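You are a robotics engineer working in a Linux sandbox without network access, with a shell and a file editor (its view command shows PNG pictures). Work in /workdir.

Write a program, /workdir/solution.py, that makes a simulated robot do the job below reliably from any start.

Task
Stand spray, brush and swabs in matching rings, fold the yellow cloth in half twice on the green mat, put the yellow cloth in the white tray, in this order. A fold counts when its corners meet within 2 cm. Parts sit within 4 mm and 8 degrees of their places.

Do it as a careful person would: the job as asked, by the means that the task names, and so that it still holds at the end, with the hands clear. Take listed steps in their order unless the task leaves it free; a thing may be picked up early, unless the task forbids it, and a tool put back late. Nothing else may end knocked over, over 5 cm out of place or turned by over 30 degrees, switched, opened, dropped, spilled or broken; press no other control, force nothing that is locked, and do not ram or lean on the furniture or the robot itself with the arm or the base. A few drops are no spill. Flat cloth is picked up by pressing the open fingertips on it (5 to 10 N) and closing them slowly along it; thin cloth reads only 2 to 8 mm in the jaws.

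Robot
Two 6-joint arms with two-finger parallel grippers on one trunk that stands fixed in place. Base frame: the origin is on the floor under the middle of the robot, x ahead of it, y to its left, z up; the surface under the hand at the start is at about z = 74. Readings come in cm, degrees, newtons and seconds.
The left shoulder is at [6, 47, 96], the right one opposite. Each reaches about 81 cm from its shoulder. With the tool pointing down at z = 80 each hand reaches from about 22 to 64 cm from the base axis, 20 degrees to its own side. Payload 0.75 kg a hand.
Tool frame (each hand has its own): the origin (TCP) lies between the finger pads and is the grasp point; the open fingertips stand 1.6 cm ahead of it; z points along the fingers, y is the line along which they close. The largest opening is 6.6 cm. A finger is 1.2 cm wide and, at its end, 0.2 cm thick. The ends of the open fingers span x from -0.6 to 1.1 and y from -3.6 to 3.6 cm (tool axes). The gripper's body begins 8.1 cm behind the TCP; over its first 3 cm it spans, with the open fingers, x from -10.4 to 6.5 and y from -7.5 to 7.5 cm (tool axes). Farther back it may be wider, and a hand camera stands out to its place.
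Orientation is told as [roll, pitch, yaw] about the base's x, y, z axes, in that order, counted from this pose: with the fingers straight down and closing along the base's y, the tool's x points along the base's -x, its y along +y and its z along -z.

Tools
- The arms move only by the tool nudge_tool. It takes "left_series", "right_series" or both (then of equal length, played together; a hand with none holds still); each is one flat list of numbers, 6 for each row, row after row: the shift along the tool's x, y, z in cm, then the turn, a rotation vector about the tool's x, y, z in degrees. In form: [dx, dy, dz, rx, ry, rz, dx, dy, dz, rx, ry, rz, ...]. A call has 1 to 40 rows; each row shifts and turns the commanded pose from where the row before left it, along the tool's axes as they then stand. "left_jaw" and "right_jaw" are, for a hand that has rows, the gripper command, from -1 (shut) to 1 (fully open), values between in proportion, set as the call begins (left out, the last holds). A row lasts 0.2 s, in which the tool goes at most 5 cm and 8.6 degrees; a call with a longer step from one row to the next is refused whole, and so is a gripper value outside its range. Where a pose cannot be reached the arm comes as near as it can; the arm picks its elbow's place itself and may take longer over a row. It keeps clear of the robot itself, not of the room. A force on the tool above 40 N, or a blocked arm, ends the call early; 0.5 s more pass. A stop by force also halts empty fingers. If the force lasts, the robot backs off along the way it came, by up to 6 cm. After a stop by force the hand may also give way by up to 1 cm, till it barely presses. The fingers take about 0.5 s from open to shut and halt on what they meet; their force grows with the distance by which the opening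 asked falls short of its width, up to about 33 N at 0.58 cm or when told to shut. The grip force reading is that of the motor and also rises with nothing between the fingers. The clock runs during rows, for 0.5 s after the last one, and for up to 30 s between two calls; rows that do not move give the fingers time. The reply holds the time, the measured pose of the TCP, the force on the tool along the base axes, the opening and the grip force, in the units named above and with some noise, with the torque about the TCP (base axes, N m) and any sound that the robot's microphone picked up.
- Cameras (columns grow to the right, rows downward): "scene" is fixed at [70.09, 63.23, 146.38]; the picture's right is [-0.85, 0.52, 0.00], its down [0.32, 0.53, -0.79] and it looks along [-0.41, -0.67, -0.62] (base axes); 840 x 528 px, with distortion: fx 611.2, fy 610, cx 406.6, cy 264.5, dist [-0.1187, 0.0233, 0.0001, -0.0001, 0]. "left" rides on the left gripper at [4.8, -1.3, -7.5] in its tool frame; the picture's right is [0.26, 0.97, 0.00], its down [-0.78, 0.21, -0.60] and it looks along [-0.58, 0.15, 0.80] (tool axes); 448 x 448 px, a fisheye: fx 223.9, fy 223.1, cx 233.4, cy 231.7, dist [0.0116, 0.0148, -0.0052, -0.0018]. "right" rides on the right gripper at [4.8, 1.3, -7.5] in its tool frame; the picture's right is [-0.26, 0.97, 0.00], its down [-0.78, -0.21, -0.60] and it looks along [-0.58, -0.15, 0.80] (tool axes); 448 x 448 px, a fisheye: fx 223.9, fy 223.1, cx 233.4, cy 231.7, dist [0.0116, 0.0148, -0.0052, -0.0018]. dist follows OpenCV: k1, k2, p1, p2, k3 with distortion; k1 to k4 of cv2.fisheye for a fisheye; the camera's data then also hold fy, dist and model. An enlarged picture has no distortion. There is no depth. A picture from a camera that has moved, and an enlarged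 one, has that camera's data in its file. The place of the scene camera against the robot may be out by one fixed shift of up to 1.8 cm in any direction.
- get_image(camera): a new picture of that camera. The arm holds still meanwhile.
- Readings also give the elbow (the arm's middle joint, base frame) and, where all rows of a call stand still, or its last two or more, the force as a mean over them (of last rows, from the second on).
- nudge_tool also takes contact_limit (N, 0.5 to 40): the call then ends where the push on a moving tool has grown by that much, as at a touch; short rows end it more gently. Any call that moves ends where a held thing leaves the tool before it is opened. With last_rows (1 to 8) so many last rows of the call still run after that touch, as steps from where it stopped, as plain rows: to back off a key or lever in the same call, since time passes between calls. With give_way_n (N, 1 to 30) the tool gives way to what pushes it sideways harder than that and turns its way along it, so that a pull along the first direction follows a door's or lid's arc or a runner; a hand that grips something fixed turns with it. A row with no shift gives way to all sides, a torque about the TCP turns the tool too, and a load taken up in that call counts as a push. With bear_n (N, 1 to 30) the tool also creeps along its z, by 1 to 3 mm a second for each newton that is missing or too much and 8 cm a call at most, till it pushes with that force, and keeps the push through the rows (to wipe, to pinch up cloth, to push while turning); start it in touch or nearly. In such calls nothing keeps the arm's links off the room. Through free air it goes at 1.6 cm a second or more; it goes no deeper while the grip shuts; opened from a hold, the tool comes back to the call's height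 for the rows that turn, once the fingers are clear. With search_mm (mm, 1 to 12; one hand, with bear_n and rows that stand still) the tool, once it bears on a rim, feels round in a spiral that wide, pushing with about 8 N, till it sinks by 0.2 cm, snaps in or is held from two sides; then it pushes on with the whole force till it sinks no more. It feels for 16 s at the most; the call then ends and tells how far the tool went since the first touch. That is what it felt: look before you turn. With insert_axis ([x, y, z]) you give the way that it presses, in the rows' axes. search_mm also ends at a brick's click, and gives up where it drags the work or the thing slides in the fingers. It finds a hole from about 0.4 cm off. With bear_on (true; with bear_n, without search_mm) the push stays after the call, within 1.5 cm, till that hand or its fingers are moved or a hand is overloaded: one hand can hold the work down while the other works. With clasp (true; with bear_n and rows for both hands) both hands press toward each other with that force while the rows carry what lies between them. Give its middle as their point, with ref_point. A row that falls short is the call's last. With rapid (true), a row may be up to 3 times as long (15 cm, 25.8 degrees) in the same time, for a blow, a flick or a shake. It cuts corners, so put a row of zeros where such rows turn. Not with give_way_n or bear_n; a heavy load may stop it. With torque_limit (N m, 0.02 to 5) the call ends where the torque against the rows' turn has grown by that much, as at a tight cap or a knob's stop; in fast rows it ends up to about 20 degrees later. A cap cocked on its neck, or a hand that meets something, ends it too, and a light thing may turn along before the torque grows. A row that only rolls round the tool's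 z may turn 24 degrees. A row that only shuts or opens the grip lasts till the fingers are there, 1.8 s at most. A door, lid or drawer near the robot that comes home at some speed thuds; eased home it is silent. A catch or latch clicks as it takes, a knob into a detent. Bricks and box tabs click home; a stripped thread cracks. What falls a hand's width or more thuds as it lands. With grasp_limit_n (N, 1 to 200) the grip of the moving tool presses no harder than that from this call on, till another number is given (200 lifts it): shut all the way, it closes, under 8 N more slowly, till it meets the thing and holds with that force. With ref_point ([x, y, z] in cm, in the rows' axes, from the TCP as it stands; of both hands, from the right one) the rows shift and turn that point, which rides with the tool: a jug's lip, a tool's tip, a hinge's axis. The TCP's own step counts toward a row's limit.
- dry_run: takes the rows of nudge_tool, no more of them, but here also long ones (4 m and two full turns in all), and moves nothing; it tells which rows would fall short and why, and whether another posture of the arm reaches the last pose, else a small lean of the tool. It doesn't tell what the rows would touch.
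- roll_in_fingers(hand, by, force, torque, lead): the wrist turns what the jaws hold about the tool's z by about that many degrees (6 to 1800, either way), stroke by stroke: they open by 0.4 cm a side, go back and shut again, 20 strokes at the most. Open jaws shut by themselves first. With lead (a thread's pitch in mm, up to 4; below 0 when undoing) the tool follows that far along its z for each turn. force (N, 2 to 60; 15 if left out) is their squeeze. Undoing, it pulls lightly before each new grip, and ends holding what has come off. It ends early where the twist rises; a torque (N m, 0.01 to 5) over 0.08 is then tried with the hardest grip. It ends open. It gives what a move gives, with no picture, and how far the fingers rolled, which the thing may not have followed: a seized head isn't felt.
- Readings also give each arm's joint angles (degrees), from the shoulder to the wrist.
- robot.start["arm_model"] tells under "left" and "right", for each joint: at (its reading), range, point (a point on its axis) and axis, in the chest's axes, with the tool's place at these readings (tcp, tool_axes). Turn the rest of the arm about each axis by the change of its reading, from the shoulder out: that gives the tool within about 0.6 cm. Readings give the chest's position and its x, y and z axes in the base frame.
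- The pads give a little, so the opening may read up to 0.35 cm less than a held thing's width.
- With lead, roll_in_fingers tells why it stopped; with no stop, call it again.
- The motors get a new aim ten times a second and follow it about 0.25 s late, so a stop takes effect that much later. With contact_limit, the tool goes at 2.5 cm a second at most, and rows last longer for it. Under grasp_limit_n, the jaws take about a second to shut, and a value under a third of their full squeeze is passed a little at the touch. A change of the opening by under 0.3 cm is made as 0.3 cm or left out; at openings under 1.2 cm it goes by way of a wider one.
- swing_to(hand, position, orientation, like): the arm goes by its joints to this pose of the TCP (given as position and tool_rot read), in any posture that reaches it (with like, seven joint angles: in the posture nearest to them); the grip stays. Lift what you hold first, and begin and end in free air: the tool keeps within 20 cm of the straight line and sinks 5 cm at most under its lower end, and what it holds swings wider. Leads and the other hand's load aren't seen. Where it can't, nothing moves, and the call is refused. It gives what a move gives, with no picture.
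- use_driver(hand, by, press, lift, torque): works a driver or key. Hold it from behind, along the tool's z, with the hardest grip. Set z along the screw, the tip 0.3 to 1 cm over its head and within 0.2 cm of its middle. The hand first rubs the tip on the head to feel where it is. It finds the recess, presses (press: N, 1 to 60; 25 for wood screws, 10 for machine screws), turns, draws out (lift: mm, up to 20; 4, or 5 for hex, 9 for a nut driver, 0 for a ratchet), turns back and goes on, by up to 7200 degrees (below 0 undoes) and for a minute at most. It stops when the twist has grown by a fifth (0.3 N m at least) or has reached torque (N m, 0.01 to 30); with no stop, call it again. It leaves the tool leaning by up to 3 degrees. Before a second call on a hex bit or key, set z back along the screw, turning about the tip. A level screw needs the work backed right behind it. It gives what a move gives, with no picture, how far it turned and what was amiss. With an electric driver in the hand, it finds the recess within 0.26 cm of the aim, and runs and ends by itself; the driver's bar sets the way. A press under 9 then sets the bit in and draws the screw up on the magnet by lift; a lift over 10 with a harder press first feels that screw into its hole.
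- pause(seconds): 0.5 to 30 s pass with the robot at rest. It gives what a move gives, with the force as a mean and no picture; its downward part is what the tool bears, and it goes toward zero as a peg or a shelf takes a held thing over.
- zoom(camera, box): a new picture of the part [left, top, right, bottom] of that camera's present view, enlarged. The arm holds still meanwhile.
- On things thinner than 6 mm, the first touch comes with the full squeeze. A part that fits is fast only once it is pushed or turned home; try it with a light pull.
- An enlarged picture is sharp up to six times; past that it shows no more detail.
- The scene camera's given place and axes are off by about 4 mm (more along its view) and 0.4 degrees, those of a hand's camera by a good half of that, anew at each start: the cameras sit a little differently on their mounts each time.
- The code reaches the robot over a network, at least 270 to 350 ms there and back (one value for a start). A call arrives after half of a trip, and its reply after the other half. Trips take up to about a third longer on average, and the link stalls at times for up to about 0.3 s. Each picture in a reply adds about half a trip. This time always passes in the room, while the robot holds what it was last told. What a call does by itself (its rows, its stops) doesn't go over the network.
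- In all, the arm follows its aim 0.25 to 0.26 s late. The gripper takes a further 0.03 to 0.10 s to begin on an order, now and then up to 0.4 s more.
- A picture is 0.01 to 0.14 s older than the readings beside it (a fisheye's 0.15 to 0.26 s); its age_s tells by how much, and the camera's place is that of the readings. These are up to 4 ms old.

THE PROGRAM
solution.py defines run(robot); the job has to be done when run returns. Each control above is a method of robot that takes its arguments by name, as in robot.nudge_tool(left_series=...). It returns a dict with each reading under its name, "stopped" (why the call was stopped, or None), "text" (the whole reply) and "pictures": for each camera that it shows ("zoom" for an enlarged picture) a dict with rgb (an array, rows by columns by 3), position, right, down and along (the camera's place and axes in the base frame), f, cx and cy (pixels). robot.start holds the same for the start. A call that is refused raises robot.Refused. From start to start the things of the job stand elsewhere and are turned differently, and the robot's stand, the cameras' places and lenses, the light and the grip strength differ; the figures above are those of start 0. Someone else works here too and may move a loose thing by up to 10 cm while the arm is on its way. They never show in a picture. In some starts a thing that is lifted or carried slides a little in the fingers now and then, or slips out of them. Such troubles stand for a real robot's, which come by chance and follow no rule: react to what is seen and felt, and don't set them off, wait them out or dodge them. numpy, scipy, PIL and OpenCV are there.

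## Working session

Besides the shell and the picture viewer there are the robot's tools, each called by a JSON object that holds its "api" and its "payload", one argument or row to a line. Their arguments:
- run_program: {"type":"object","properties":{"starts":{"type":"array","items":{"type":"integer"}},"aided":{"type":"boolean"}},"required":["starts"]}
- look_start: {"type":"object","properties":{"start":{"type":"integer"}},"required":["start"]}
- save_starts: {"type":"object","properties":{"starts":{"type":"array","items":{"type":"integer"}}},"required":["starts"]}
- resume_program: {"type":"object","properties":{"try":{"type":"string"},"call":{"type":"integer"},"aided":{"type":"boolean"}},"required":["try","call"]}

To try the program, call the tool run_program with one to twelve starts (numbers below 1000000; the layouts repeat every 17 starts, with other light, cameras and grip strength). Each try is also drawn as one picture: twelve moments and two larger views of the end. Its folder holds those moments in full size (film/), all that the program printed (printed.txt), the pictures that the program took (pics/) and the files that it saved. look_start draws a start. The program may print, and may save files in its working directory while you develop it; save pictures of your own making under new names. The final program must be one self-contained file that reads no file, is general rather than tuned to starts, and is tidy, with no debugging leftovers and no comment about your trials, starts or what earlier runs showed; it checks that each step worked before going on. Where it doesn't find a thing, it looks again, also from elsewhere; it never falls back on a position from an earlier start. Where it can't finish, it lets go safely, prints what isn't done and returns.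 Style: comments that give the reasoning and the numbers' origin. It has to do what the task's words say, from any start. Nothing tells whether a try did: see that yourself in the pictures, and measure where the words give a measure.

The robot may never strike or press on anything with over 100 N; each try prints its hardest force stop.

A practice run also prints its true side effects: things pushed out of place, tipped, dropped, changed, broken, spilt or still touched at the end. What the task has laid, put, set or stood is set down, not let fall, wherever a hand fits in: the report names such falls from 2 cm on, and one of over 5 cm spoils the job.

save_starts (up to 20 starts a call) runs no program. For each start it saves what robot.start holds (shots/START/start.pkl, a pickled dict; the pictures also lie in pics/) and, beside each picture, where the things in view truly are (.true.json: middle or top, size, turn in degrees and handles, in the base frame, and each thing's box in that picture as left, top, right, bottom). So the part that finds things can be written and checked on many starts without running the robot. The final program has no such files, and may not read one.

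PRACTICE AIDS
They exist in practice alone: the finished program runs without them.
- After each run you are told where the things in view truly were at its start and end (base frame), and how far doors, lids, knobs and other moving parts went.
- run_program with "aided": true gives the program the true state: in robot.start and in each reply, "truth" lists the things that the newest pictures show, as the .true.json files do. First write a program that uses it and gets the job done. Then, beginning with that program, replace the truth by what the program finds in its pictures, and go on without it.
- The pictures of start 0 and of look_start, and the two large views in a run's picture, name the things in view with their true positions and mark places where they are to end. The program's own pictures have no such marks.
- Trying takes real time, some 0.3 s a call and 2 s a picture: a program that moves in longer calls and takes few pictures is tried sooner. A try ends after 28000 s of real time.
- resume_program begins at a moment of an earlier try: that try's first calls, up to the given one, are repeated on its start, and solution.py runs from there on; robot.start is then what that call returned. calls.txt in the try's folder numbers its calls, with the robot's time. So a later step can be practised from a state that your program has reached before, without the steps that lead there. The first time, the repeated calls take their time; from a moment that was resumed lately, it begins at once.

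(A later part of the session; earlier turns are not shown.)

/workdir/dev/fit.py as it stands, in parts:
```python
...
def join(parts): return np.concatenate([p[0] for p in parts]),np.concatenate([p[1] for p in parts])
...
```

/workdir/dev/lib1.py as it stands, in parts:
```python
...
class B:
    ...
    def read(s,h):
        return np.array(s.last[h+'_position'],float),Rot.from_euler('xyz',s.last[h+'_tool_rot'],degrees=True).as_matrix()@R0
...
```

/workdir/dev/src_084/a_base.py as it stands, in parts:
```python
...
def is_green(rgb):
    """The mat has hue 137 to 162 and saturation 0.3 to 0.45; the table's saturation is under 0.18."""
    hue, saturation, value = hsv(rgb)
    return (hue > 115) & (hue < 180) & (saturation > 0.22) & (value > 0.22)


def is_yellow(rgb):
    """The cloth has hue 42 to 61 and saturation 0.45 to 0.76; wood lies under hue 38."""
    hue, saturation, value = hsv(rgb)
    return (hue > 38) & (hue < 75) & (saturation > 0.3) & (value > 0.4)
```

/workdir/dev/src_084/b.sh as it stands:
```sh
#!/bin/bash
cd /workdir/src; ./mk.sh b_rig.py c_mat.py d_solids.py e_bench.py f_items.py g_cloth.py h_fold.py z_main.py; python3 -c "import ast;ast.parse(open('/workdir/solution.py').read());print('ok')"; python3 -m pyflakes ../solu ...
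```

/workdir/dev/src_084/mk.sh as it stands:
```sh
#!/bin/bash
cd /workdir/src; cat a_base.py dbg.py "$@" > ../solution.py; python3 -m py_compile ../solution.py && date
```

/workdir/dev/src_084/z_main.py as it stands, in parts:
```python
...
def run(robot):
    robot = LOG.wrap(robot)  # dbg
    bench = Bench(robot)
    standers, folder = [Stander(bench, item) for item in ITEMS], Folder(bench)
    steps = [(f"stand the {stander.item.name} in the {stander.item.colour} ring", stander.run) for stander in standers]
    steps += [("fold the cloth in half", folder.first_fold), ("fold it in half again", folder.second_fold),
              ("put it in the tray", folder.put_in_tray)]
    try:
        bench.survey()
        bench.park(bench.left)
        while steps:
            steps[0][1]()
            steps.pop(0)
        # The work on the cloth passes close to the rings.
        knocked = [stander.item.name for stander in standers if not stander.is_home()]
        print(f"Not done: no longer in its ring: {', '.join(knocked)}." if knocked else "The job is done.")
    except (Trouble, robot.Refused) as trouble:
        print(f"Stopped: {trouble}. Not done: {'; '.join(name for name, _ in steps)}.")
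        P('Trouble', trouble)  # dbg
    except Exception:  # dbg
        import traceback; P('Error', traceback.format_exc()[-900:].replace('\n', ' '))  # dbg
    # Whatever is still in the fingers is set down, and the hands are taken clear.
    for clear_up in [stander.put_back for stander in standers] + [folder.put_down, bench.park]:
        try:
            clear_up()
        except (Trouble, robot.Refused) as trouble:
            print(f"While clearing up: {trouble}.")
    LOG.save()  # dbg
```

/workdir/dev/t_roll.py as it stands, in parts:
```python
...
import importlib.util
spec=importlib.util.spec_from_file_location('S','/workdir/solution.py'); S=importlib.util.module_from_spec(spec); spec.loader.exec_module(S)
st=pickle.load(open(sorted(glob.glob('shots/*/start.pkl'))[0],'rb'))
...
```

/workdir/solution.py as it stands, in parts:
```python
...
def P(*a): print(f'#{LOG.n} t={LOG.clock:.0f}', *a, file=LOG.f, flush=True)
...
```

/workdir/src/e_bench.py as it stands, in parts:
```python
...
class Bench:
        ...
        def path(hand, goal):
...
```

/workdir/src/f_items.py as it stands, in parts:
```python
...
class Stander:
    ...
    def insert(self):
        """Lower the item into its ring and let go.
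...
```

```bash
cd /workdir; cat src/d_solids.py
```

```text
# ---------------------------------------------------------------- round things and their rings

class Item:
    """A round thing that goes into the ring of its colour. All sizes are measured on the things."""

    def __init__(self, name, colour, radius, body, crown, height, grip, slot, telltale):
        self.name, self.colour = name, colour
        self.radius, self.body = radius, body       # the coloured cylinder
        self.crown, self.height = crown, height     # radius and top of the cap, bristles or swab heads
        self.grip = grip                            # where the fingers take it, from its foot
        self.slot = slot                            # its ring's place, left of the middle ring
        self.telltale = telltale                    # colour and height of a part that shows well over the ring
        self.bore, self.rim = radius + 0.075, radius + 0.405

    def outline(self, foot, axis, eye):
        """The edges of the coloured cylinder: (colour, points, outward normals)."""
        edge = limb(foot, axis, self.radius, eye)
        bevel = 0.15
        foot_seen = (eye - foot) @ axis < 0
        span = (edge, 360 - edge) if foot_seen else (-edge, edge)
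        points, normals = arc(foot + axis * bevel, axis, self.radius - bevel, eye, *span, 18)
        return [(self.colour, *flanks(foot, axis, self.radius, 0.3, self.body - 0.3, eye, 16)),
                (self.colour, points + bevel * normals, normals)]

    def outline_over_ring(self, foot, eye):
        return [(self.colour, *flanks(foot, UP, self.radius, RING_HEIGHT + 0.6, self.body - 0.2, eye, 12))]

    def ring_outline(self, foot, eye, filled=False):
        """The ring against the tray, and its lit top face against its shaded walls."""
        edge, top = limb(foot, UP, self.rim, eye), foot + UP * RING_HEIGHT
        near = [(self.colour, *flanks(foot, UP, self.rim, 0.3, RING_HEIGHT - 0.3, eye, 7)),
                (self.colour, *arc(foot, UP, self.rim, eye, -edge, edge, 16)),
                ("white", *arc(top, UP, self.rim, eye, -edge, edge, 16))]
        if filled:
            return near + self.outline_over_ring(foot, eye)
        bore, outward = arc(top, UP, self.bore, eye, 0, 350, 36)
        return near + [(self.colour, *arc(top, UP, self.rim, eye, edge, 360 - edge, 16)), ("white", bore, -outward)]

    def surface(self, foot, axis):
        return np.r_[tube(foot, axis, self.radius, 0, self.body), tube(foot, axis, self.crown, self.body, self.height)]


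# The grip leaves the fingertips over the ring when the thing is home, and lies over its centre of mass.
ITEMS = (Item("spray", "blue", 1.6, 7.8, 1.0, 11.2, 6.0, 6.6, ("blue", 8.0)),
         Item("brush", "red", 1.1, 5.3, 0.95, 8.5, 4.9, 0.0, ("black", 7.7)),
         Item("swabs", "black", 1.4, 6.7, 1.25, 8.0, 5.2, -6.2, ("black", 5.8)))
RING_HEIGHT = 3.0
TRAY_FLOOR, TRAY_RIM = TABLE + 0.4, TABLE + 2.4
TRAY_SIZE, WALL, WELL_SIZE = np.array([25.9, 20.6]), 0.33, 19.9
# From the tray's middle, along it and to its left: the middle ring, and the middle of the well for the cloth.
RING_FROM_MIDDLE, WELL_FROM_MIDDLE = np.array([10.1, -0.2, 0]), np.array([-2.7, 0, 0])


def limb(foot, axis, radius, eye):
    """The angle, from the side that faces the eye, at which a cylinder turns out of sight."""
    return np.degrees(np.arccos(min(radius / length(np.cross(eye - foot, axis)), 0.99)))


def spokes(axis, first, angles):
    angles = np.radians(angles)[:, None]
    return np.cos(angles) * first + np.sin(angles) * np.cross(axis, first)


def arc(middle, axis, radius, eye, start, end, count):
    """Points of a circle, with the outward normals of the planes in which the eye sees it there."""
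    radial = spokes(axis, across(axis, eye - middle), np.linspace(start, end, count))
    points = middle + radius * radial
    normals = unit(np.cross(np.cross(axis, radial), points - eye))
    return points, normals * np.sign((normals * radial).sum(1))[:, None]


def flanks(foot, axis, radius, low, high, eye, count):
    edge = limb(foot, axis, radius, eye)
    normals = np.repeat(spokes(axis, across(axis, eye - foot), [-edge, edge]), count, 0)
    return foot + radius * normals + np.tile(np.linspace(low, high, count), 2)[:, None] * axis, normals


def tube(foot, axis, radius, low, high):
    radial = spokes(axis, across(axis, np.array([0.48, 0.6, 0.64])), np.arange(0, 360, 30))
    levels = np.linspace(low, high, int((high - low) / 0.7) + 2)
    return (foot + radius * radial + levels[:, None, None] * axis).reshape(-1, 3)


# Weights on red, green and blue that make the step from a grey ground to each colour about 1, once it is
# divided by the brightness. "white" is for a lit face beside a shaded one.
TINTS = {"blue": np.array([-3.0, 0, 3.0]), "red": np.array([2.2, -2.2, 0]), "black": -np.ones(3), "white": np.ones(3)}


def brightness(colours):
    return colours.sum(-1) + 40   # the 40 keeps the grain of dark pixels down


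def tint(colours, colour):
    return -np.log(brightness(colours)) if colour == "black" else colours @ TINTS[colour] / brightness(colours)


def contrast(views, outline):
    """How well an outline that may be 3 mm off parts its colour from the ground: 0 to about 1."""
    total, count = 0.0, 10.0   # an outline that is hardly seen gets no high mark
    for view in views:
        for colour, points, normals in outline(view.eye):
            if colour != "white":
                inside, outside = view.colours(points - 0.35 * normals), view.colours(points + 0.35 * normals)
                step = tint(inside, colour) - tint(outside, colour)
                seen = view.shows(points + 0.35 * normals)
                total += np.clip(step / 0.5, -0.5, 1)[seen].sum()
                count += seen.sum()
    return total / count


def coloured(views, colour, points):
    """Which points show a colour in some view."""
    found = np.zeros(points.shape[:-1], bool)
    for view in views:
        colours = view.colours(points)
        if colour == "black":   # no hue to go by: it is what is much darker than most of the picture
            match = brightness(colours) < 0.58 * np.median(brightness(view.smooth[view.blocked == 0]))
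        else:
            match = tint(colours, colour) > 0.5
        found |= match & view.shows(points)
    return found


def table_grid(middle, half, step):
    steps = np.arange(-half, half + 1e-6, step)
    return at_height(middle, TABLE) + np.stack(np.meshgrid(steps, steps, [0.0]), -1).reshape(-1, 3)


def nearest_edges(view, colour, points, normals, reach):
    """How far along its normal each point's edge lies, whether there is one, and the picture's grain in cm."""
    pixel = length(points - view.eye).mean() / view.f[0]
    half, span = max(1.2 * pixel, reach / 8), max(reach, 2.5 * pixel)
    offsets = np.linspace(-span, span, 25)
    inside, outside = (view.colours(points[:, None] + (offsets + side * half)[:, None] * normals[:, None])
                       for side in (-1, 1))
    # From afar only a step toward the right colour counts. Close by, any sharp step does: gloss washes
    # the colour out at a cylinder's sides, and a thing in its ring has the same colour on both.
    steps = (inside - outside) @ TINTS[colour] if reach > 0.2 else 2.5 * length(inside - outside)
    steps /= brightness(inside.mean(1))[:, None]
    peak = np.argmax(steps * (1 - 0.35 * (offsets / span) ** 2), 1)
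    height = steps[np.arange(len(points)), peak]
    mass = np.clip(steps - 0.6 * height[:, None], 0, None) + 1e-9
    mass *= np.abs(offsets - offsets[peak][:, None]) < 1.5 * half
    return mass @ offsets / mass.sum(1), (height > 0.1) & (peak > 0) & (peak < 24), pixel


def fit_edges(views, outline, spread, reach=1.0):
    """Least squares fit of outline(x, view) to the edges in some views, from x = 0 give or take `spread`.

    Returns x and the share of the visible outline that then lies on an edge.
    """
    x, prior = np.zeros(len(spread)), np.diag(np.array(spread, float) ** -2)
    for limit in np.r_[np.geomspace(reach, 0.15, 5), 0.1, 0.1]:
        slopes, misses, weights, fits = [], [], [], []
        for view in views:
            varied = [outline(x + 1e-3 * step, view) for step in np.eye(len(x))]
            for part, (colour, points, normals) in enumerate(outline(x, view)):
                miss, found, pixel = nearest_edges(view, colour, points, normals, limit)
                seen = view.shows(points)
                noise = np.hypot(0.8 * pixel, 0.015)
                scale = max(limit / 4, noise)
                slopes.append(np.stack([((other[part][1] - points) * normals).sum(1) / 1e-3 for other in varied], 1))
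                misses.append(miss)
                weights.append((found & seen) / (1 + (miss / scale) ** 2) ** 2 / noise ** 2)
                fits.append((found & (np.abs(miss) < 1.5 * scale))[seen])
                LOG.edges(view, points, seen, found & (np.abs(miss) < 1.5 * scale), limit == reach and part == 0 and view is views[0])  # dbg
        slopes, misses, weights, fits = map(np.concatenate, (slopes, misses, weights, fits))
        x = x + np.linalg.solve(slopes.T * weights @ slopes + prior, slopes.T @ (weights * misses) - prior @ x)
    LOG.draw(slopes.T * weights @ slopes + prior)  # dbg
    return x, fits.sum() / max(len(fits), 20)


def fit_item(views, item, foot, axis, spread, lean, reach=1.0):
    """An item's foot and axis near a guess, and how well they fit. It leans about the place of the grip."""
    first = across(axis, np.array([0.48, 0.6, 0.64]))
    sideways = np.array([first, np.cross(axis, first)])

    def place(x):
        leant = unit(axis + np.radians(x[3:]) @ sideways)
        return foot + x[:3] + item.grip * (axis - leant), leant

    x, fit = fit_edges(views, lambda x, view: item.outline(*place(x), view.eye), [*spread, lean, lean], reach)
    return *place(x), fit


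class Tray:
    """The tray, placed by the foot of its middle ring and the bearing from its well to its rings."""

    def __init__(self, foot, yaw, filled):
        self.foot, self.yaw, self.filled = foot, yaw, filled   # filled: the items that stand in it
        self.middle = foot - turn(UP * yaw) @ RING_FROM_MIDDLE
        self.well = self.middle + turn(UP * yaw) @ WELL_FROM_MIDDLE

    def ring(self, item):
        return self.foot + heading(self.yaw + 90) * item.slot

    def holds(self, points, margin=0.0):
        local = (points - self.middle) @ turn(UP * self.yaw)
        return (np.abs(local[..., :2]) < TRAY_SIZE / 2 + margin).all(-1)

    def solids(self):
        return ([tube(self.ring(item), UP, item.rim, 2, RING_HEIGHT) for item in ITEMS]
                + [item.surface(self.ring(item), UP) for item in self.filled])

    def walls(self):
        """Both edges of the walls' tops, which are lit even where the rings stand in deep shade."""
        (long, wide), points, normals = (TRAY_SIZE - WALL) / 2, [], []
        divider = WELL_FROM_MIDDLE[0] + (WELL_SIZE + WALL) / 2
        for angle, distance, half in ((0, long, wide), (0, divider, wide), (180, long, wide),
                                      (90, wide, long), (270, wide, long)):
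            normal = heading(self.yaw + angle)
            line = np.outer(np.linspace(1 - half, half - 1, 14), np.cross(UP, normal))
            for side in (1, -1):
                points.append(at_height(self.middle, TRAY_RIM) + normal * (distance + side * WALL / 2) + line)
                normals.append(np.tile(normal * side, (14, 1)))
        return "white", np.concatenate(points), np.concatenate(normals)

    def outline(self, eye):
        return [part for item in ITEMS for part in item.ring_outline(self.ring(item), eye, item in self.filled)]

    def fitted(self, view, about, tilt):
        """The tray as a hand's camera shows it near this guess, and how well it fits.

        It lies flat on the table, so what it seems to float or slant is the hand's own error: the shift and
        turn about a point that take this error out are returned too. `tilt` is the first guess of that turn.
        """
        def varied(x):
            tray = Tray(self.foot + [x[0], x[1], 0], self.yaw + x[2], self.filled)
            return tray, UP * x[3], turn([*(tilt + x[4:]), 0])

        def outline(x, view):
            tray, shift, rotation = varied(x)
            return [(colour, about + (points - about - shift) @ rotation, normals)
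                    for colour, points, normals in tray.outline(view.eye) + [tray.walls()]]

        x, fit = fit_edges([view], outline, [1.0, 1.0, 4.0, 0.4, 1.5, 1.5], 1.0)
        return *varied(x), fit


def find_tray(views, grid, filled):
    """The tray from its blue and its red ring, which nothing else matches as a pair; or None."""
    def best_rings(item):
        feet = grid + UP * (TRAY_FLOOR - TABLE)
        wall = tube(np.zeros(3), UP, (item.bore + item.rim) / 2, RING_HEIGHT, RING_HEIGHT)[:12]
        feet = feet[coloured(views, item.colour, feet + UP * 2.2)]
        feet = feet[coloured(views, item.colour, feet[:, None] + wall).mean(1) > 0.4]
        marks = [contrast(views, lambda eye: item.ring_outline(foot, eye, item in filled)) for foot in feet]
        return feet[np.argsort(marks)[::-1][:25]]

    blue, red = ITEMS[:2]
    reds, blues = best_rings(red), best_rings(blue)
    trays = [Tray(r, bearing(b - r) - 90, filled) for r in reds for b in blues
             if abs(length(b - r) - blue.slot) < 0.4]
    marks = [contrast(views, tray.outline) for tray in trays]
    P('tray marks', len(reds), len(blues), len(trays), np.max(marks, initial=0))  # dbg
    return trays[np.argmax(marks)] if trays and max(marks) > 0.3 else None


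def find_standing(views, item, grid):
    """The best place on the grid for an upright item; None if nothing there looks like it."""
    feet = grid[coloured(views, item.colour, grid + UP * 1.5)]
    feet = feet[coloured(views, item.colour, feet[:, None] + np.outer([0.3, 3.0, item.body - 0.6], UP)).sum(1) >= 2]
    marks = [contrast(views, lambda eye: item.outline(foot, UP, eye)) for foot in feet]
    return feet[np.argmax(marks)] if marks and max(marks) > 0.3 else None


def find_fallen(view, item, grid):
    """Guesses (mark, foot, axis) of a fallen item, one for each way that it may lie; the best first."""
    # The spray's label covers the middle of its body, so the colour is looked for near the ends.
    along, guesses = np.array([-0.45, -0.35, -0.25, -0.15, 0.38, 0.45]) * item.body, []
    beyond = np.array([-item.body / 2 - 1.0, item.height - item.body / 2 - 0.5])
    for rise, pitch in ((0.1, 0), (1.1, 17), (1.1, -17), (3.3, 0)):   # flat, propped on the tray, across the rings
        middles = grid + UP * (item.radius + rise)
        around = np.array([heading(angle) for angle in range(0, 360, 30)]) * 0.35 * item.body
        middles, best = middles[coloured([view], item.colour, middles[:, None] + around).any(1)], (0.55,)
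        for yaw in range(0, 360, 10) if len(middles) else ():
            axis = turn(heading(yaw - 90) * pitch) @ heading(yaw)
            aside = unit(np.cross(axis, middles - view.eye))[:, None]

            def share(lengths, width):
                lines = middles[:, None] + np.outer(lengths, axis)
                return coloured([view], item.colour, np.hstack([lines + aside * width, lines - aside * width])).mean(1)

            inner, outer = 0.7 * item.radius, item.radius + 0.4
            marks = share(along, inner) - share(along, outer) - 0.3 * share(beyond, inner)
            if marks.max() > best[0]:
                middle = middles[marks == marks.max()]
                best = marks.max(), middle[len(middle) // 2] - axis * item.body / 2, axis
        P('  fallen', rise, np.round(best[0], 2), *best[1:])  # dbg
        guesses += [best] if best[1:] else []
    return sorted(guesses, key=lambda guess: -guess[0])


def crown_shows(view, item, foot, axis):
    """How much the place of an item's cap, bristles or heads differs from the ground beside it."""
    line = foot + np.outer(np.linspace(item.body + 0.3, item.height - 0.2, 8), axis)
    aside = unit(np.cross(axis, foot - view.eye))
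    steps = [view.colours(line + aside * side * 0.4 * item.crown) - view.colours(line + aside * side * (item.radius + 0.4))
             for side in (1, -1)]
    return np.minimum(*length(np.array(steps))).mean()


def fit_fallen(view, item, middle):
    """A fallen item near a place in a close view: its foot and axis, and how well they fit."""
    fits = []
    for _, foot, axis in find_fallen(view, item, table_grid(middle, 6, 0.3)):
        foot, axis = max((foot, axis), (foot + axis * item.body, -axis), key=lambda end: crown_shows(view, item, *end))
        fits.append(fit_item([view], item, foot, axis, (0.7, 0.7, 0.7), 8, 0.8))
    return max(fits, key=lambda fitted: fitted[-1], default=(None, None, 0))


# ---------------------------------------------------------------- room for the gripper

# Lower and upper corners in the tool frame: the fingers' rail, the wrist, and the housing and the
# camera that stand out on either side (the camera is taken on both sides of the middle).
GRIPPER_BOXES = np.array([[[-3.2, -7.7, -12.0], [3.2, 7.7, -8.1]], [[-4.0, -4.0, -24.0], [4.0, 4.0, -12.0]],
                          [[-10.8, -2.6, -14.0], [-3.0, 2.6, -8.1]], [[3.0, -2.8, -10.0], [6.5, 2.8, -6.5]]])


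def clearance(pose, opening, points):
    """The least distance from the gripper to some points, and from its body to the table."""
    local = (points - pose[0]) @ pose[1]
    x, y, z = np.abs(local[:, 0]), np.abs(local[:, 1]) - opening / 2, local[:, 2]
    # The wedge of finger_corners, and the bulge on its back near the root.
    half_width, thickness = np.interp(z, [-3.5, TIP], [2.7, 0.6]), np.interp(z, [-5, -3.5, TIP], [4.0, 2.7, 0.3])
    beyond = np.c_[x - half_width, np.maximum(-y, y - thickness), np.maximum(z - TIP, -8.1 - z)]
    boxes = np.maximum(GRIPPER_BOXES[:, :1] - local, local - GRIPPER_BOXES[:, 1:])
    outside = np.concatenate([beyond[None], boxes])
    lowest = pose[0][2] + (GRIPPER_BOXES * pose[1][2]).min(1).sum(1).min()
    return min((length(np.maximum(outside, 0)) + np.minimum(outside.max(-1), 0)).min(), lowest - TABLE)


def backed(pose, distance):
    return pose[0] - distance * pose[1][:, 2], pose[1]


def raised(pose, height):
    return pose[0] + UP * height, pose[1]
```

```bash
cd /workdir; cat src/f_items.py
```

```text
# ---------------------------------------------------------------- standing an item in its ring

PAD = np.array([0.0, 0.0, 0.6])   # the middle of the pads' flat ends, in the tool frame
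CAMERA = np.array([4.8, 1.3, -7.5])   # the right hand's, in the tool frame
SQUEEZE = 25                      # newtons: firm, and under the full 33 that could dent a thin tube


class Slipped(Trouble):
    """The item has left the fingers."""


class Stander:
    """Takes one item with the right hand and stands it in its ring."""

    def __init__(self, bench, item):
        self.bench, self.rig, self.hand, self.item = bench, bench.rig, bench.right, item
        self.held = None     # foot and axis in the tool frame
        self.origin = None   # where its foot stood
        self.tried = []      # the yaws of earlier grips

    def run(self):
        for _ in range(9):
            try:
                if not self.find():
                    break
                fallen = self.bench.places[self.item][1][2] < 0.9
                if not self.pick(fallen):
                    continue
                if fallen:
                    self.set_up()
                elif self.insert() and self.is_home():
                    break
                self.put_back()
            except Slipped:
                P('SLIPPED')  # dbg
                self.withdraw(2 * self.item.radius + 1.4)
        else:
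            raise Trouble(f"the {self.item.name} could not be stood in the ring")
        self.bench.places.pop(self.item, None)
        self.bench.filled.append(self.item)

    def find(self):
        """Look for the item, standing or fallen. Returns False if it turns out to stand in its ring."""
        bench = self.bench
        for count, views in enumerate(bench.overviews()):
            if bench.see_tray(views):
                bench.see_items(views)
                # Seen end on, a fallen item can pass for a standing one; so after a failed try both are looked for.
                if self.tried or (count and self.item not in bench.places):
                    bench.see_fallen(views[0], self.item)
                if self.item in bench.places:
                    return True
                if count % 2 and self.is_home(0.7):   # lying right behind its ring, it reaches 0.6
                    return False
        raise Trouble(f"the {self.item.name} or the tray was not found")

    def grip_pose(self, foot, axis, axes):
        """A lying item is taken a little over its axis, or the lower fingertip would meet the table."""
        return foot + axis * self.item.grip + UP * (0.3 + abs(axes[2, 1])) * (1 - axis[2]) - axes @ PAD, axes

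    def obstacles(self):
        return np.r_[self.bench.obstacles(self.item), self.bench.tray.walls()[1]]

    def grips(self, foot, axis, fallen):
        """The ways to grip the item: (liking, yaw, axes).

        The tool leans 25 degrees or more against the item, in the plane of its pads: that gives reach, keeps the
        pads along the item, lifts the housing over its top and shows its foot to the camera. A fallen item is
        taken from its top's side as far as the table allows, since the hand must lean as much to stand it up.
        """
        if fallen:
            for roll, lean, flip in product((0, 10, -10, 20, -20, 30, -30), range(45, 140, 5), (0, 180)):
                axes = turn_between(UP, axis) @ tool_axes(bearing(axis) + roll, lean) @ turn(UP * flip)
                yield -0.02 * abs(roll) - 0.03 * lean, roll + flip, axes
        else:
            radial = bearing(foot - self.hand.shoulder)
            for aside, lean in product(range(-70, 71, 7), range(25, 55, 3)):
                yield -0.004 * abs(aside) - 0.015 * lean, radial + aside, tool_axes(radial + aside, lean)

    def plan_grip(self, foot, axis, fallen):
        """The axes and opening that leave most room round the item, and a free view of it."""
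        hand, others = self.hand, self.obstacles()
        best, near = (-np.inf,), cKDTree(others)
        for liking, yaw, axes in self.grips(foot, axis, fallen):
            pose = self.grip_pose(foot, axis, axes)
            if not (hand.reaches(pose) and hand.reaches(raised(pose, 3 if fallen else 8))):
                continue
            sight = near.query(np.linspace(pose[0] + axes @ CAMERA, foot, 20))[0].min()
            liking += 0.4 * min(sight, 1.5) - 0.5 * sum(abs(yaw - earlier) < 15 for earlier in self.tried)
            for play in (1.1, 0.8, 0.5):
                opening = 2 * (self.item.radius + play)
                room = min(clearance(p, opening, others) for p in (pose, backed(pose, 2), backed(pose, 5)))
                mark = liking + min(room, 1.2) + 3 * min(room - 0.7, 0) + 0.6 * play   # the hand is 0.5 cm unsure
                if mark > best[0] and room > -0.3:
                    best = mark, yaw, axes, opening
                    P_ = np.round([room, yaw, np.degrees(np.arccos(-axes[:, 2] @ axis)), play, sight], 1)  # dbg
        if len(best) == 1:
            raise Trouble(f"the {self.item.name} is out of reach")
        P('plan', self.item.name, P_)  # dbg
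        self.tried.append(best[1])
        return best[2:]

    def pick(self, fallen):
        """Close in on the item with a fresh look before each step, since it may have been moved."""
        hand, rig, item = self.hand, self.rig, self.item
        foot, axis = self.bench.places[item]
        axes, opening = self.plan_grip(foot, axis, fallen)
        self.bench.travel({hand: backed(self.grip_pose(foot, axis, axes), 9)}, jaws={hand: opening})
        for back, reach in ((3.0, 1.2), (0.0, 0.6), (0.0, 0.6)):
            view = rig.look(hand)
            for solid in self.bench.solids(item):
                if not fallen and length((solid.mean(0) - view.eye)[:2]) < length((foot - view.eye)[:2]):
                    view.block(solid, margin=0.02 * view.f[0])   # it stands in front
            foot, seen, fit = fit_item([view], item, foot, axis, (0.8, 0.8, 0.4), 3 if fallen else 0.5, reach)
            P('see', item.name, foot + seen * item.height / 2 * fallen, seen if fallen else '', round(fit, 2), TRUE(NAMES[item.name]))  # dbg
            if fallen: LOG.keep('pick', view)  # dbg
            if fit < GOOD_FIT:
                return self.withdraw(opening)
            if fallen:
                foot, seen = self.bench.grounded(view, item, foot, seen)
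                axis, axes = seen, turn_between(axis, seen) @ axes
            pose = backed(self.grip_pose(foot, axis, axes), back)
            if length(pose[0] - hand.pose[0]) > 1:
                rig.move({hand: [pose]}, step=1.5, hold=1)
            elif length(pose[0] - hand.pose[0]) > 0.4:
                # A short step gets lost in the joints' friction; coming down anew lands within 1 mm.
                rig.move({hand: [backed(pose, 2), pose]}, step=1.0, hold=1)
        self.held, self.origin = self.in_hand(foot, axis), foot
        rig.stay([hand], 4, jaws={hand: 0}, grasp_limit_n=SQUEEZE)
        SHOW('gripped', hand)  # dbg
        # The pads give, so the opening reads up to 0.35 cm under the item's width.
        return -0.5 < hand.opening - 2 * item.radius < 0.3 or self.withdraw(opening)

    def move(self, poses, step, **options):
        """Lead the hand that holds the item, and feel whether it still does."""
        if self.rig.move({self.hand: poses}, step=step, hold=1, **options):
            self.rig.stay([self.hand], 4)   # the fingers take a moment to shut on what is left
        if not self.holding():
            raise Slipped(f"the {self.item.name} slipped out of the fingers")
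        if self.hand.opening < 2 * self.item.radius - 0.7 and self.leeway() > 2.5:
            # It has slid down till the fingers caught its narrow top, about 1 cm from the end.
            self.held = self.held[0] - self.held[1] * (self.leeway() - 1), self.held[1]
            P('SLID TO CAP')  # dbg

    def holding(self):
        """Also if it has slid down to its narrow top."""
        return self.held is not None and self.hand.opening > 1.0

    def withdraw(self, opening):
        """Open and back out along the fingers, the way they came. Returns False, for a step that failed."""
        self.rig.stay([self.hand], 4, jaws={self.hand: opening})
        pose, self.held = self.hand.pose, None
        self.rig.move({self.hand: [raised(backed(pose, 2), 1), raised(backed(pose, 8), 2)]}, step=1.2)
        return False

    def in_hand(self, foot, axis):
        point, axes = self.hand.pose
        return (foot - point) @ axes, axis @ axes

    def in_world(self, pose=None):
        point, axes = pose or self.hand.pose
        return point + axes @ self.held[0], axes @ self.held[1]

    def leeway(self):
        """How far the held item could slide down before its top leaves the pads."""
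        return self.item.height - (PAD - self.held[0]) @ self.held[1]

    def see_held(self):
        """Measure how the item sits in the fingers now; it may have slid or turned. Tells whether that worked."""
        def best_fit(view, foot, axis, moves, reach):
            """It can only slide along itself and turn in the plane of the pads; the camera may sit 0.6 cm aside.

            Gloss and a label can feign a lean of some degrees, so a turn must fit clearly better to count.
            """
            fits, closing = [], hand.pose[1][:, 1]
            for turned, slid, aside in moves:
                leant = turn(closing * (turned or 0)) @ axis
                guess = foot + axis * item.grip - leant * (item.grip + slid) + closing * aside
                *place, fit = fit_item([view], item, guess, leant, [0.4] * 3, 0.3 if turned is None else 5, reach)
                fits.append((fit - 0.15 * (turned is not None), place))
                if fits[-1][0] > 0.8:
                    break
            P('  fits', np.round([f[0] for f in fits[:6]], 2), len(fits))  # dbg
            return max(fits, key=lambda marked: marked[0])

        hand, item, view = self.hand, self.item, self.rig.look(self.hand)
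        fit, (foot, axis) = best_fit(view, *self.in_world(), product([None], [0], (0, 0.4, -0.4)), 0.8)
        if fit < 0.8:
            # Its ring has its colour, and can hide its foot or pass for it. From higher up the two show apart.
            self.move([raised(hand.pose, max(TABLE + 12 - self.in_world()[0][2], 0))], 2.0)
            view = self.rig.look(hand)
            view.block(tube(self.bench.tray.ring(item), UP, item.rim + 0.4, 0, RING_HEIGHT))
            slides = 0, 1, -1, *np.arange(2, self.leeway() + 1)
            moves = product((None, 0, -10, 10, -20, 20), slides, (0.3, -0.3))
            fit, (foot, axis) = best_fit(view, *self.in_world(), moves, 0.8)
            P('RAISED')  # dbg
        close = self.rig.enlarge(hand, view, [foot, foot + axis * item.grip], item.radius + 0.4)
        fit, (foot, axis) = best_fit(close, foot, axis, product((None, 0), [0], [0]), 0.4)
        new = self.in_hand(foot, axis); P('held', item.name, round(fit, 2), 'change', new[0] - self.held[0], np.degrees(new[1] - self.held[1]), TRUE(NAMES[item.name]))  # dbg
        if fit > GOOD_FIT:
            self.held = self.in_hand(foot, axis)
        return fit > GOOD_FIT

    def upright_pose(self, foot, yaw):
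        """The pose, at about that yaw, in which the held item stands upright with its foot at a place."""
        axes = tool_axes(yaw, np.degrees(np.arctan2(-self.held[1][0], -self.held[1][2])))
        axes = turn_between(axes @ self.held[1], UP) @ axes
        return foot - axes @ self.held[0], axes

    def plan_release(self, foot):
        """The yaw that leaves most room to stand the held item at a place, open the fingers and leave."""
        hand, item = self.hand, self.item
        others, radial = self.bench.obstacles(item), bearing(foot - hand.shoulder)
        others = others[length((others - foot)[:, :2]) > item.rim + 0.1]

        LOG.room = {}  # dbg
        def mark(yaw):
            pose = self.upright_pose(foot, yaw)
            if not (hand.reaches(pose) and hand.reaches(raised(pose, 9))):
                return -np.inf
            room = min(clearance(p, 2 * item.radius + 1.4, others) for p in (pose, raised(pose, 3), backed(pose, 3)))
            LOG.room[round(yaw)] = round(room, 1)  # dbg
            return min(room, 2.5) - 0.01 * abs(yaw - radial)

        return max(radial + np.arange(-70, 71, 5), key=mark)

    def carry(self, place):
        """Bring the item over a place, round the other things rather than over them."""
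        hand, item = self.hand, self.item
        self.yaw, others = self.plan_release(place), self.bench.obstacles(item)
        aside, now = unit(np.cross(UP, place - hand.pose[0])), self.in_world()[0][2] - TABLE

        def way(height, detour):
            """Far from the shoulder the arm may not lift it higher than 7 cm; then it climbs on the way."""
            start = raised(hand.pose, height - now)
            start = start if hand.reaches(start) else raised(hand.pose, 7 - now)
            end = self.upright_pose(at_height(place, TABLE + height), self.yaw)
            return [(point + aside * detour * np.sin(np.pi * share), axes)
                    for share in np.linspace(0, 1, 13) for point, axes in [blend(start, end, share)]]

        def free_ways():
            # It may slide down in the fingers as far as its top, and should knock nothing over even then.
            for slide in (self.leeway(), 1.5, 0):
                near = cKDTree(np.concatenate([others + UP * slid for slid in np.linspace(0, slide, 4)]))
                for height, detour in product(np.arange(7, 18, 1.5), (0, 3, -3, 6, -6, 9, -9)):
                    poses = way(height, detour)
                    if all(near.query(item.surface(*self.in_world(pose)))[0].min() > 1.2
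                           and clearance(pose, hand.opening, others) > 1.2 and hand.reaches(pose) for pose in poses[1:]):
                        P('carry', slide, height, detour, round(self.yaw), 'room', LOG.room.get(round(self.yaw)))  # dbg
                        yield poses

        self.move(next(free_ways(), None) or way(13, 0), 1.8)

    def set_down(self, height):
        """Feel the last of the way down, at 0.3 cm a row, and let go."""
        self.rig.stay([self.hand], int(height / 0.3) + 5, bear_n=3, insert_axis=(-UP @ self.hand.pose[1]).tolist())
        self.rig.ease([self.hand])
        self.withdraw(2 * self.item.radius + 1.4)

    def put_back(self):
        """Stand the item where it was taken from, if it is still in the fingers."""
        if self.holding():
            P('PUT BACK')  # dbg
            self.carry(self.origin)
            height = 1.5 if self.see_held() else 1.5 + self.leeway()   # it may sit lower than is known
            self.lower(self.origin, [height], 0.8)
            self.set_down(height)

    def set_up(self):
        """Stand an item that was gripped lying in the tray's well, where the hand has room to lean.

        If the grip is too steep for that, it is laid there crosswise, which lets the hand take it better.
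        """
        hand, tray, others = self.hand, self.bench.tray, self.obstacles()

        def room(pose):
            reached = hand.reaches(pose) and hand.reaches(raised(pose, 8))
            return clearance(pose, hand.opening + 1.4, others) if reached else -np.inf

        def lying(yaw):
            axis = self.in_world()[1]
            axes = turn(UP * (yaw - bearing(axis))) @ turn_between(axis, level(axis)) @ hand.pose[1]
            return tray.well + UP * self.item.radius - heading(yaw) * self.item.height / 2 - axes @ self.held[0], axes

        pose = max((self.upright_pose(tray.well, tray.yaw + aside) for aside in range(-130, 131, 10)), key=room)
        P('SET UP', round(room(pose), 1), round(bearing(pose[1][:, 1]) - 90), round(np.degrees(np.arccos(-pose[1][2, 2]))))  # dbg
        if room(pose) < 0.8:
            pose = max((lying(tray.yaw + aside) for aside in (90, 70, 110, -90)), key=lambda pose: min(room(pose), 1))
        self.move([raised(hand.pose, 3), hand.within_reach(raised(hand.pose, 8)), hand.within_reach(raised(hand.pose, 16))], 1.5)
        self.bench.travel({hand: hand.within_reach(raised(pose, 14))}, step=2.0)
        self.move([raised(pose, 8), raised(pose, 1.5)], 1.0)
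        SHOW('  over well', hand); SHOWMISS({hand: raised(pose, 1.5)})  # dbg
        self.set_down(1.5)

    def see_ring(self):
        """The foot of the held item's ring, or None. The whole tray places it within 1 mm, a close look finer."""
        def unblocked(view):
            view.block(self.item.surface(*self.in_world()), margin=0.01 * view.f[0])
            return view

        views = [unblocked(self.rig.look(self.hand))]
        if not self.bench.see_tray(views):
            return None
        ring = self.bench.tray.ring(self.item)
        close = self.rig.enlarge(self.hand, views[0], [ring, ring + UP * RING_HEIGHT], self.item.rim + 0.6)
        x, fit = fit_edges([unblocked(close)], lambda x, view: self.item.ring_outline(ring + x, view.eye),
                           (0.15, 0.15, 0.05), 0.3)
        P('  ring', ring, x, round(fit, 2))  # dbg
        return ring + x if fit > GOOD_FIT else ring

    def lower(self, foot, heights, step, **options):
        """Take the upright item's foot through some heights over a place; returns how far it stays above."""
        self.move([self.upright_pose(foot + UP * height, self.yaw) for height in heights], step, **options)
        return self.in_world()[0][2] - foot[2] - heights[-1]

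    def insert(self):
        """Lower the item into its ring and let go.

        The ring leaves 0.75 mm of play, and the bevel of the item's foot finds it from 2 mm off. The hand's
        camera sees both, so its own error drops out. A foot that lands on the rim stays behind its aim; it
        is lifted, measured again and tried beside.
        """
        bench, item = self.bench, self.item
        self.carry(bench.tray.ring(item))
        for offset in [np.zeros(3)] * 2 + [heading(angle) * 0.17 for angle in (0, 180, 90, 270, 45, 225)]:
            if not (self.see_held() or self.see_held()):
                return False
            ring = self.see_ring()
            if ring is None:
                # The tray has been moved: look from higher up, and go there.
                self.lower(self.in_world()[0], [TABLE + 13.5 - self.in_world()[0][2]], 1.8)
                if bench.see_tray([self.rig.look(self.hand), self.rig.look()]):
                    self.carry(bench.tray.ring(item))
                continue
            self.lower(ring + offset, [max(self.in_world()[0][2] - ring[2], RING_HEIGHT + 2), RING_HEIGHT + 1.2], 0.8)
            ring = self.see_ring()
            if ring is None:
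                continue
            behind = self.lower(ring + offset, [RING_HEIGHT + 0.7, RING_HEIGHT - 0.7], 0.25, pressing=True)
            P('ENTER', item.name, offset[:2], self.in_world()[0] - ring, LOG.calls[-1]['right']['F'])  # dbg
            if behind < 0.45 and self.lower(ring, [1.2], 0.4, pressing=True) < 0.6:
                # If it sits high in the fingers, these stop over the rim and it slides down the last millimetres.
                tips = self.hand.pose[0] + finger_corners(self.hand.opening, 1) @ self.hand.pose[1].T
                lowest = max(RING_HEIGHT + 0.15 + self.in_world()[0][2] - tips[:, 2].min(), -0.2)
                behind = self.lower(ring, [lowest], 0.4, pressing=True)
                P('HOME', self.in_world()[0] - ring, LOG.calls[-1]['right']['F'])  # dbg
                if behind + lowest < 1.2:
                    self.rig.ease([self.hand])
                    self.withdraw(2 * item.radius + 1.4)
                    return True
            self.lower(ring, [RING_HEIGHT + 2.4], 0.6)
        return False

    def shows_over_ring(self, aside):
        """How well the item shows over its ring from one side, 0 to 1. From 30 degrees above, the ring can't pass for it."""
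        bench, hand, item = self.bench, self.hand, self.item
        ring, (colour, height) = bench.tray.ring(item), item.telltale
        yaw = bearing(ring - hand.shoulder) + aside
        bench.travel({hand: (at_height(ring, TABLE + 12) - heading(yaw) * 14, tool_axes(yaw, 20))},
                     jaws={hand: FULL_OPENING})
        views = [bench.locate(hand)]
        bench.see_tray(views)
        # Its colour must fill its width and end there, give or take 1 cm for what is left of the hand's error.
        sides = np.arange(-4, 4, 0.1)
        line = bench.tray.ring(item) - heading(yaw) * item.radius + np.outer(sides, heading(yaw + 90))
        shares = coloured(views, colour, line[:, None] + np.outer([height - 0.5, height, height + 0.5], UP)).mean(1)
        mark = max(shares[off < -0.3].mean() - shares[(off > 0.3) & (off < 1.2)].mean()
                   for off in (np.abs(sides - middle) - item.radius for middle in np.arange(-1, 1.1, 0.2)))
        P('RESULT', self.item.name, round(mark, 2), TRUE(NAMES[self.item.name]), TRUE('white tray')); LOG.keep('home', views[0], line=line, item=item.name, thing=LOG.truth.get(NAMES[item.name]))  # dbg
        return mark

    def is_home(self, least=0.35):
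        """Something behind the ring can feign or blur the item from one side, so two looks of three must agree."""
        first, second = self.shows_over_ring(0) > least, self.shows_over_ring(-25) > least
        return first if first == second else self.shows_over_ring(20) > least
```

```bash
cd /workdir/src; cat > a_doc.py <<'E'
"""Stand spray, brush and swabs in their rings, fold the yellow cloth twice, and put it in the white tray.

The arms are soft and their readings are off by millimetres and degrees, so everything is measured by the camera
of the hand that is to touch it, just before it does. The green mat and the tray are the landmarks by which the
hands learn their own errors. Each step is checked, by the jaws' opening or in a picture, before the next begins.
"""
E
cat > fin.sh <<'E'
#!/bin/bash
cd /workdir/src
cat a_doc.py a_base.py b_rig.py c_mat.py d_solids.py e_bench.py f_items.py g_cloth.py h_fold.py z_main.py | grep -v '# dbg$' | python3 -c "
import sys,re
s=sys.stdin.read()
s=re.sub(r'\n+# -{20,}', lambda m:'\n\n\n'+m[0].lstrip('\n'), s)
s=re.sub(r'\n\n\n    def ', '\n\n    def ', s)
open('/workdir/solution.py','w').write(s.rstrip()+'\n')"
cd /workdir; python3 dev/lint.py
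E
chmod +x fin.sh; cat > ../dev/lint.py <<'E'
import ast,builtins,re,collections
src=open('/workdir/solution.py').read(); t=ast.parse(src)
print(len(src.split('\n')),'lines')
for i,l in enumerate(src.split('\n'),1):
    if len(l)>120 or l!=l.rstrip(): print('long',i,len(l),l.strip()[:70])
stored=set(dir(builtins)); loads=collections.Counter(); attrs=collections.Counter()
for n in ast.walk(t):
    if isinstance(n,ast.Name): (loads.update([n.id]) if isinstance(n.ctx,ast.Load) else stored.add(n.id))
    elif isinstance(n,(ast.FunctionDef,ast.ClassDef)): stored.add(n.name)
    elif isinstance(n,ast.arg): stored.add(n.arg)
    elif isinstance(n,ast.alias): stored.add(n.asname or n.name)
    elif isinstance(n,ast.ExceptHandler) and n.name: stored.add(n.name)
    elif isinstance(n,ast.Attribute) and isinstance(n.ctx,ast.Load): attrs.update([n.attr])
print('undefined',[k for k in loads if k not in stored])
print('unused',[k for k in stored-set(dir(builtins)) if not loads[k] and not attrs[k] and k not in('_','__init__','run')])
print('unused attrs',{n.attr for n in ast.walk(t) if isinstance(n,ast.Attribute) and isinstance(n.ctx,ast.Store) and not attrs[n.attr]})
for f in ast.walk(t):
    if isinstance(f,ast.FunctionDef):
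        st={n.id for n in ast.walk(f) if isinstance(n,ast.Name) and isinstance(n.ctx,ast.Store)}|{a.arg for a in f.args.args}
        ld={n.id for n in ast.walk(f) if isinstance(n,ast.Name) and isinstance(n.ctx,ast.Load)}
        if st-ld-{'_','self'}: print('local unused',f.name,st-ld-{'_','self'})
E
python3 - <<'E'
import sys; sys.path.insert(0,'../dev'); from ed import sub
sub('z_main.py','''    except (Trouble, robot.Refused) as trouble:
        print(f"Stopped: {trouble}. Not done: {'; '.join(name for name, _ in steps)}.")
        P('Trouble', trouble)  # dbg
    except Exception:  # dbg
        import traceback; P('Error', traceback.format_exc()[-900:].replace('\\n', ' '))  # dbg
''','''    except Exception as trouble:   # also a refused call, or sums that fail on a bad picture: the hands must let go
        print(f"Stopped: {trouble}. Not done: {'; '.join(name for name, _ in steps) or 'the last check'}.")
        P('Trouble', trouble)  # dbg
        if not isinstance(trouble, Trouble): import traceback; P('Error', traceback.format_exc()[-900:].replace('\\n', ' '))  # dbg
''')
sub('z_main.py','''        except (Trouble, robot.Refused) as trouble:
            print(f"While''','''        except Exception as trouble:
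            print(f"While''')
sub('a_base.py','The mat has hue 137 to 162 and saturation 0.3 to 0.45','The mat has hue 130 to 155 and saturation 0.3 to 0.45')
sub('a_base.py','The cloth has hue 42 to 61 and saturation 0.45 to 0.76; wood lies under hue 38.','The cloth has hue 44 to 65 and saturation 0.45 to 0.76; wood mostly lies under hue 38.')
E
./fin.sh
```

```text
2147 lines
long 856 123 steps = [view.colours(line + aside * side * 0.4 * item.crown) - view.c
long 934 122 self.rig.move({hand: [(np.array([32, 22 * hand.side, TABLE + 30]), too
long 989 122 """One overview after another: beyond the tray, from aside (one item m
long 1315 121 and clearance(pose, hand.opening, others) > 1.2 and hand.reaches(pose)
long 1353 129 self.move([raised(hand.pose, 3), hand.within_reach(raised(hand.pose, 8
long 1415 125 """How well the item shows over its ring from one side, 0 to 1. From 3
long 1513 122 cloth = cv2.morphologyEx(is_cloth(view, points).reshape(side, side).as
long 1637 122 return {"bear_n": touches[0].force, "insert_axis": unit(sum(-UP @ t.ha
long 1725 122 self.rig.move({t.hand: [t.within_reach(t.point + offset, t.hand.pose[1
long 1802 122 """Nip the cloth at the side edges of some hands, after a look from a 
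long 1821 122 """The touches of the left and the right hand. One that has caught the
undefined []
unused []
unused attrs set()
local unused swing {'b'}
local unused drawn {'t'}
local unused landed {'t'}
```

```bash
cd /workdir/src && cat fin.sh && ls && ./fin.sh
```

```text
#!/bin/bash
cd /workdir/src
cat a_doc.py a_base.py b_rig.py c_mat.py d_solids.py e_bench.py f_items.py g_cloth.py h_fold.py z_main.py | grep -v '# dbg$' | python3 -c "
import sys,re
s=sys.stdin.read()
s=re.sub(r'\n+# -{20,}', lambda m:'\n\n\n'+m[0].lstrip('\n'), s)
s=re.sub(r'\n\n\n    def ', '\n\n    def ', s)
open('/workdir/solution.py','w').write(s.rstrip()+'\n')"
cd /workdir; python3 dev/lint.py
a_base.py
a_doc.py
b.sh
b_rig.py
c.sh
c_mat.py
d_solids.py
dbg.py
e_bench.py
f_items.py
fin.sh
g_cloth.py
h_fold.py
mk.sh
old
x_all.py
x_drop.py
x_even.py
x_look.py
x_nip.py
x_nip2.py
x_shear.py
x_sq.py
x_swing.py
x_tilt.py
x_tmp.py
x_undo.py
z_cloth.py
z_items.py
z_main.py
2147 lines
long 856 123 steps = [view.colours(line + aside * side * 0.4 * item.crown) - view.c
long 934 122 self.rig.move({hand: [(np.array([32, 22 * hand.side, TABLE + 30]), too
long 989 122 """One overview after another: beyond the tray, from aside (one item m
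long 1315 121 and clearance(pose, hand.opening, others) > 1.2 and hand.reaches(pose)
long 1353 129 self.move([raised(hand.pose, 3), hand.within_reach(raised(hand.pose, 8
long 1415 125 """How well the item shows over its ring from one side, 0 to 1. From 3
long 1513 122 cloth = cv2.morphologyEx(is_cloth(view, points).reshape(side, side).as
long 1637 122 return {"bear_n": touches[0].force, "insert_axis": unit(sum(-UP @ t.ha
long 1725 122 self.rig.move({t.hand: [t.within_reach(t.point + offset, t.hand.pose[1
long 1802 122 """Nip the cloth at the side edges of some hands, after a look from a 
long 1821 122 """The touches of the left and the right hand. One that has caught the
undefined []
unused []
unused attrs set()
local unused swing {'b'}
local unused drawn {'t'}
local unused landed {'t'}
```

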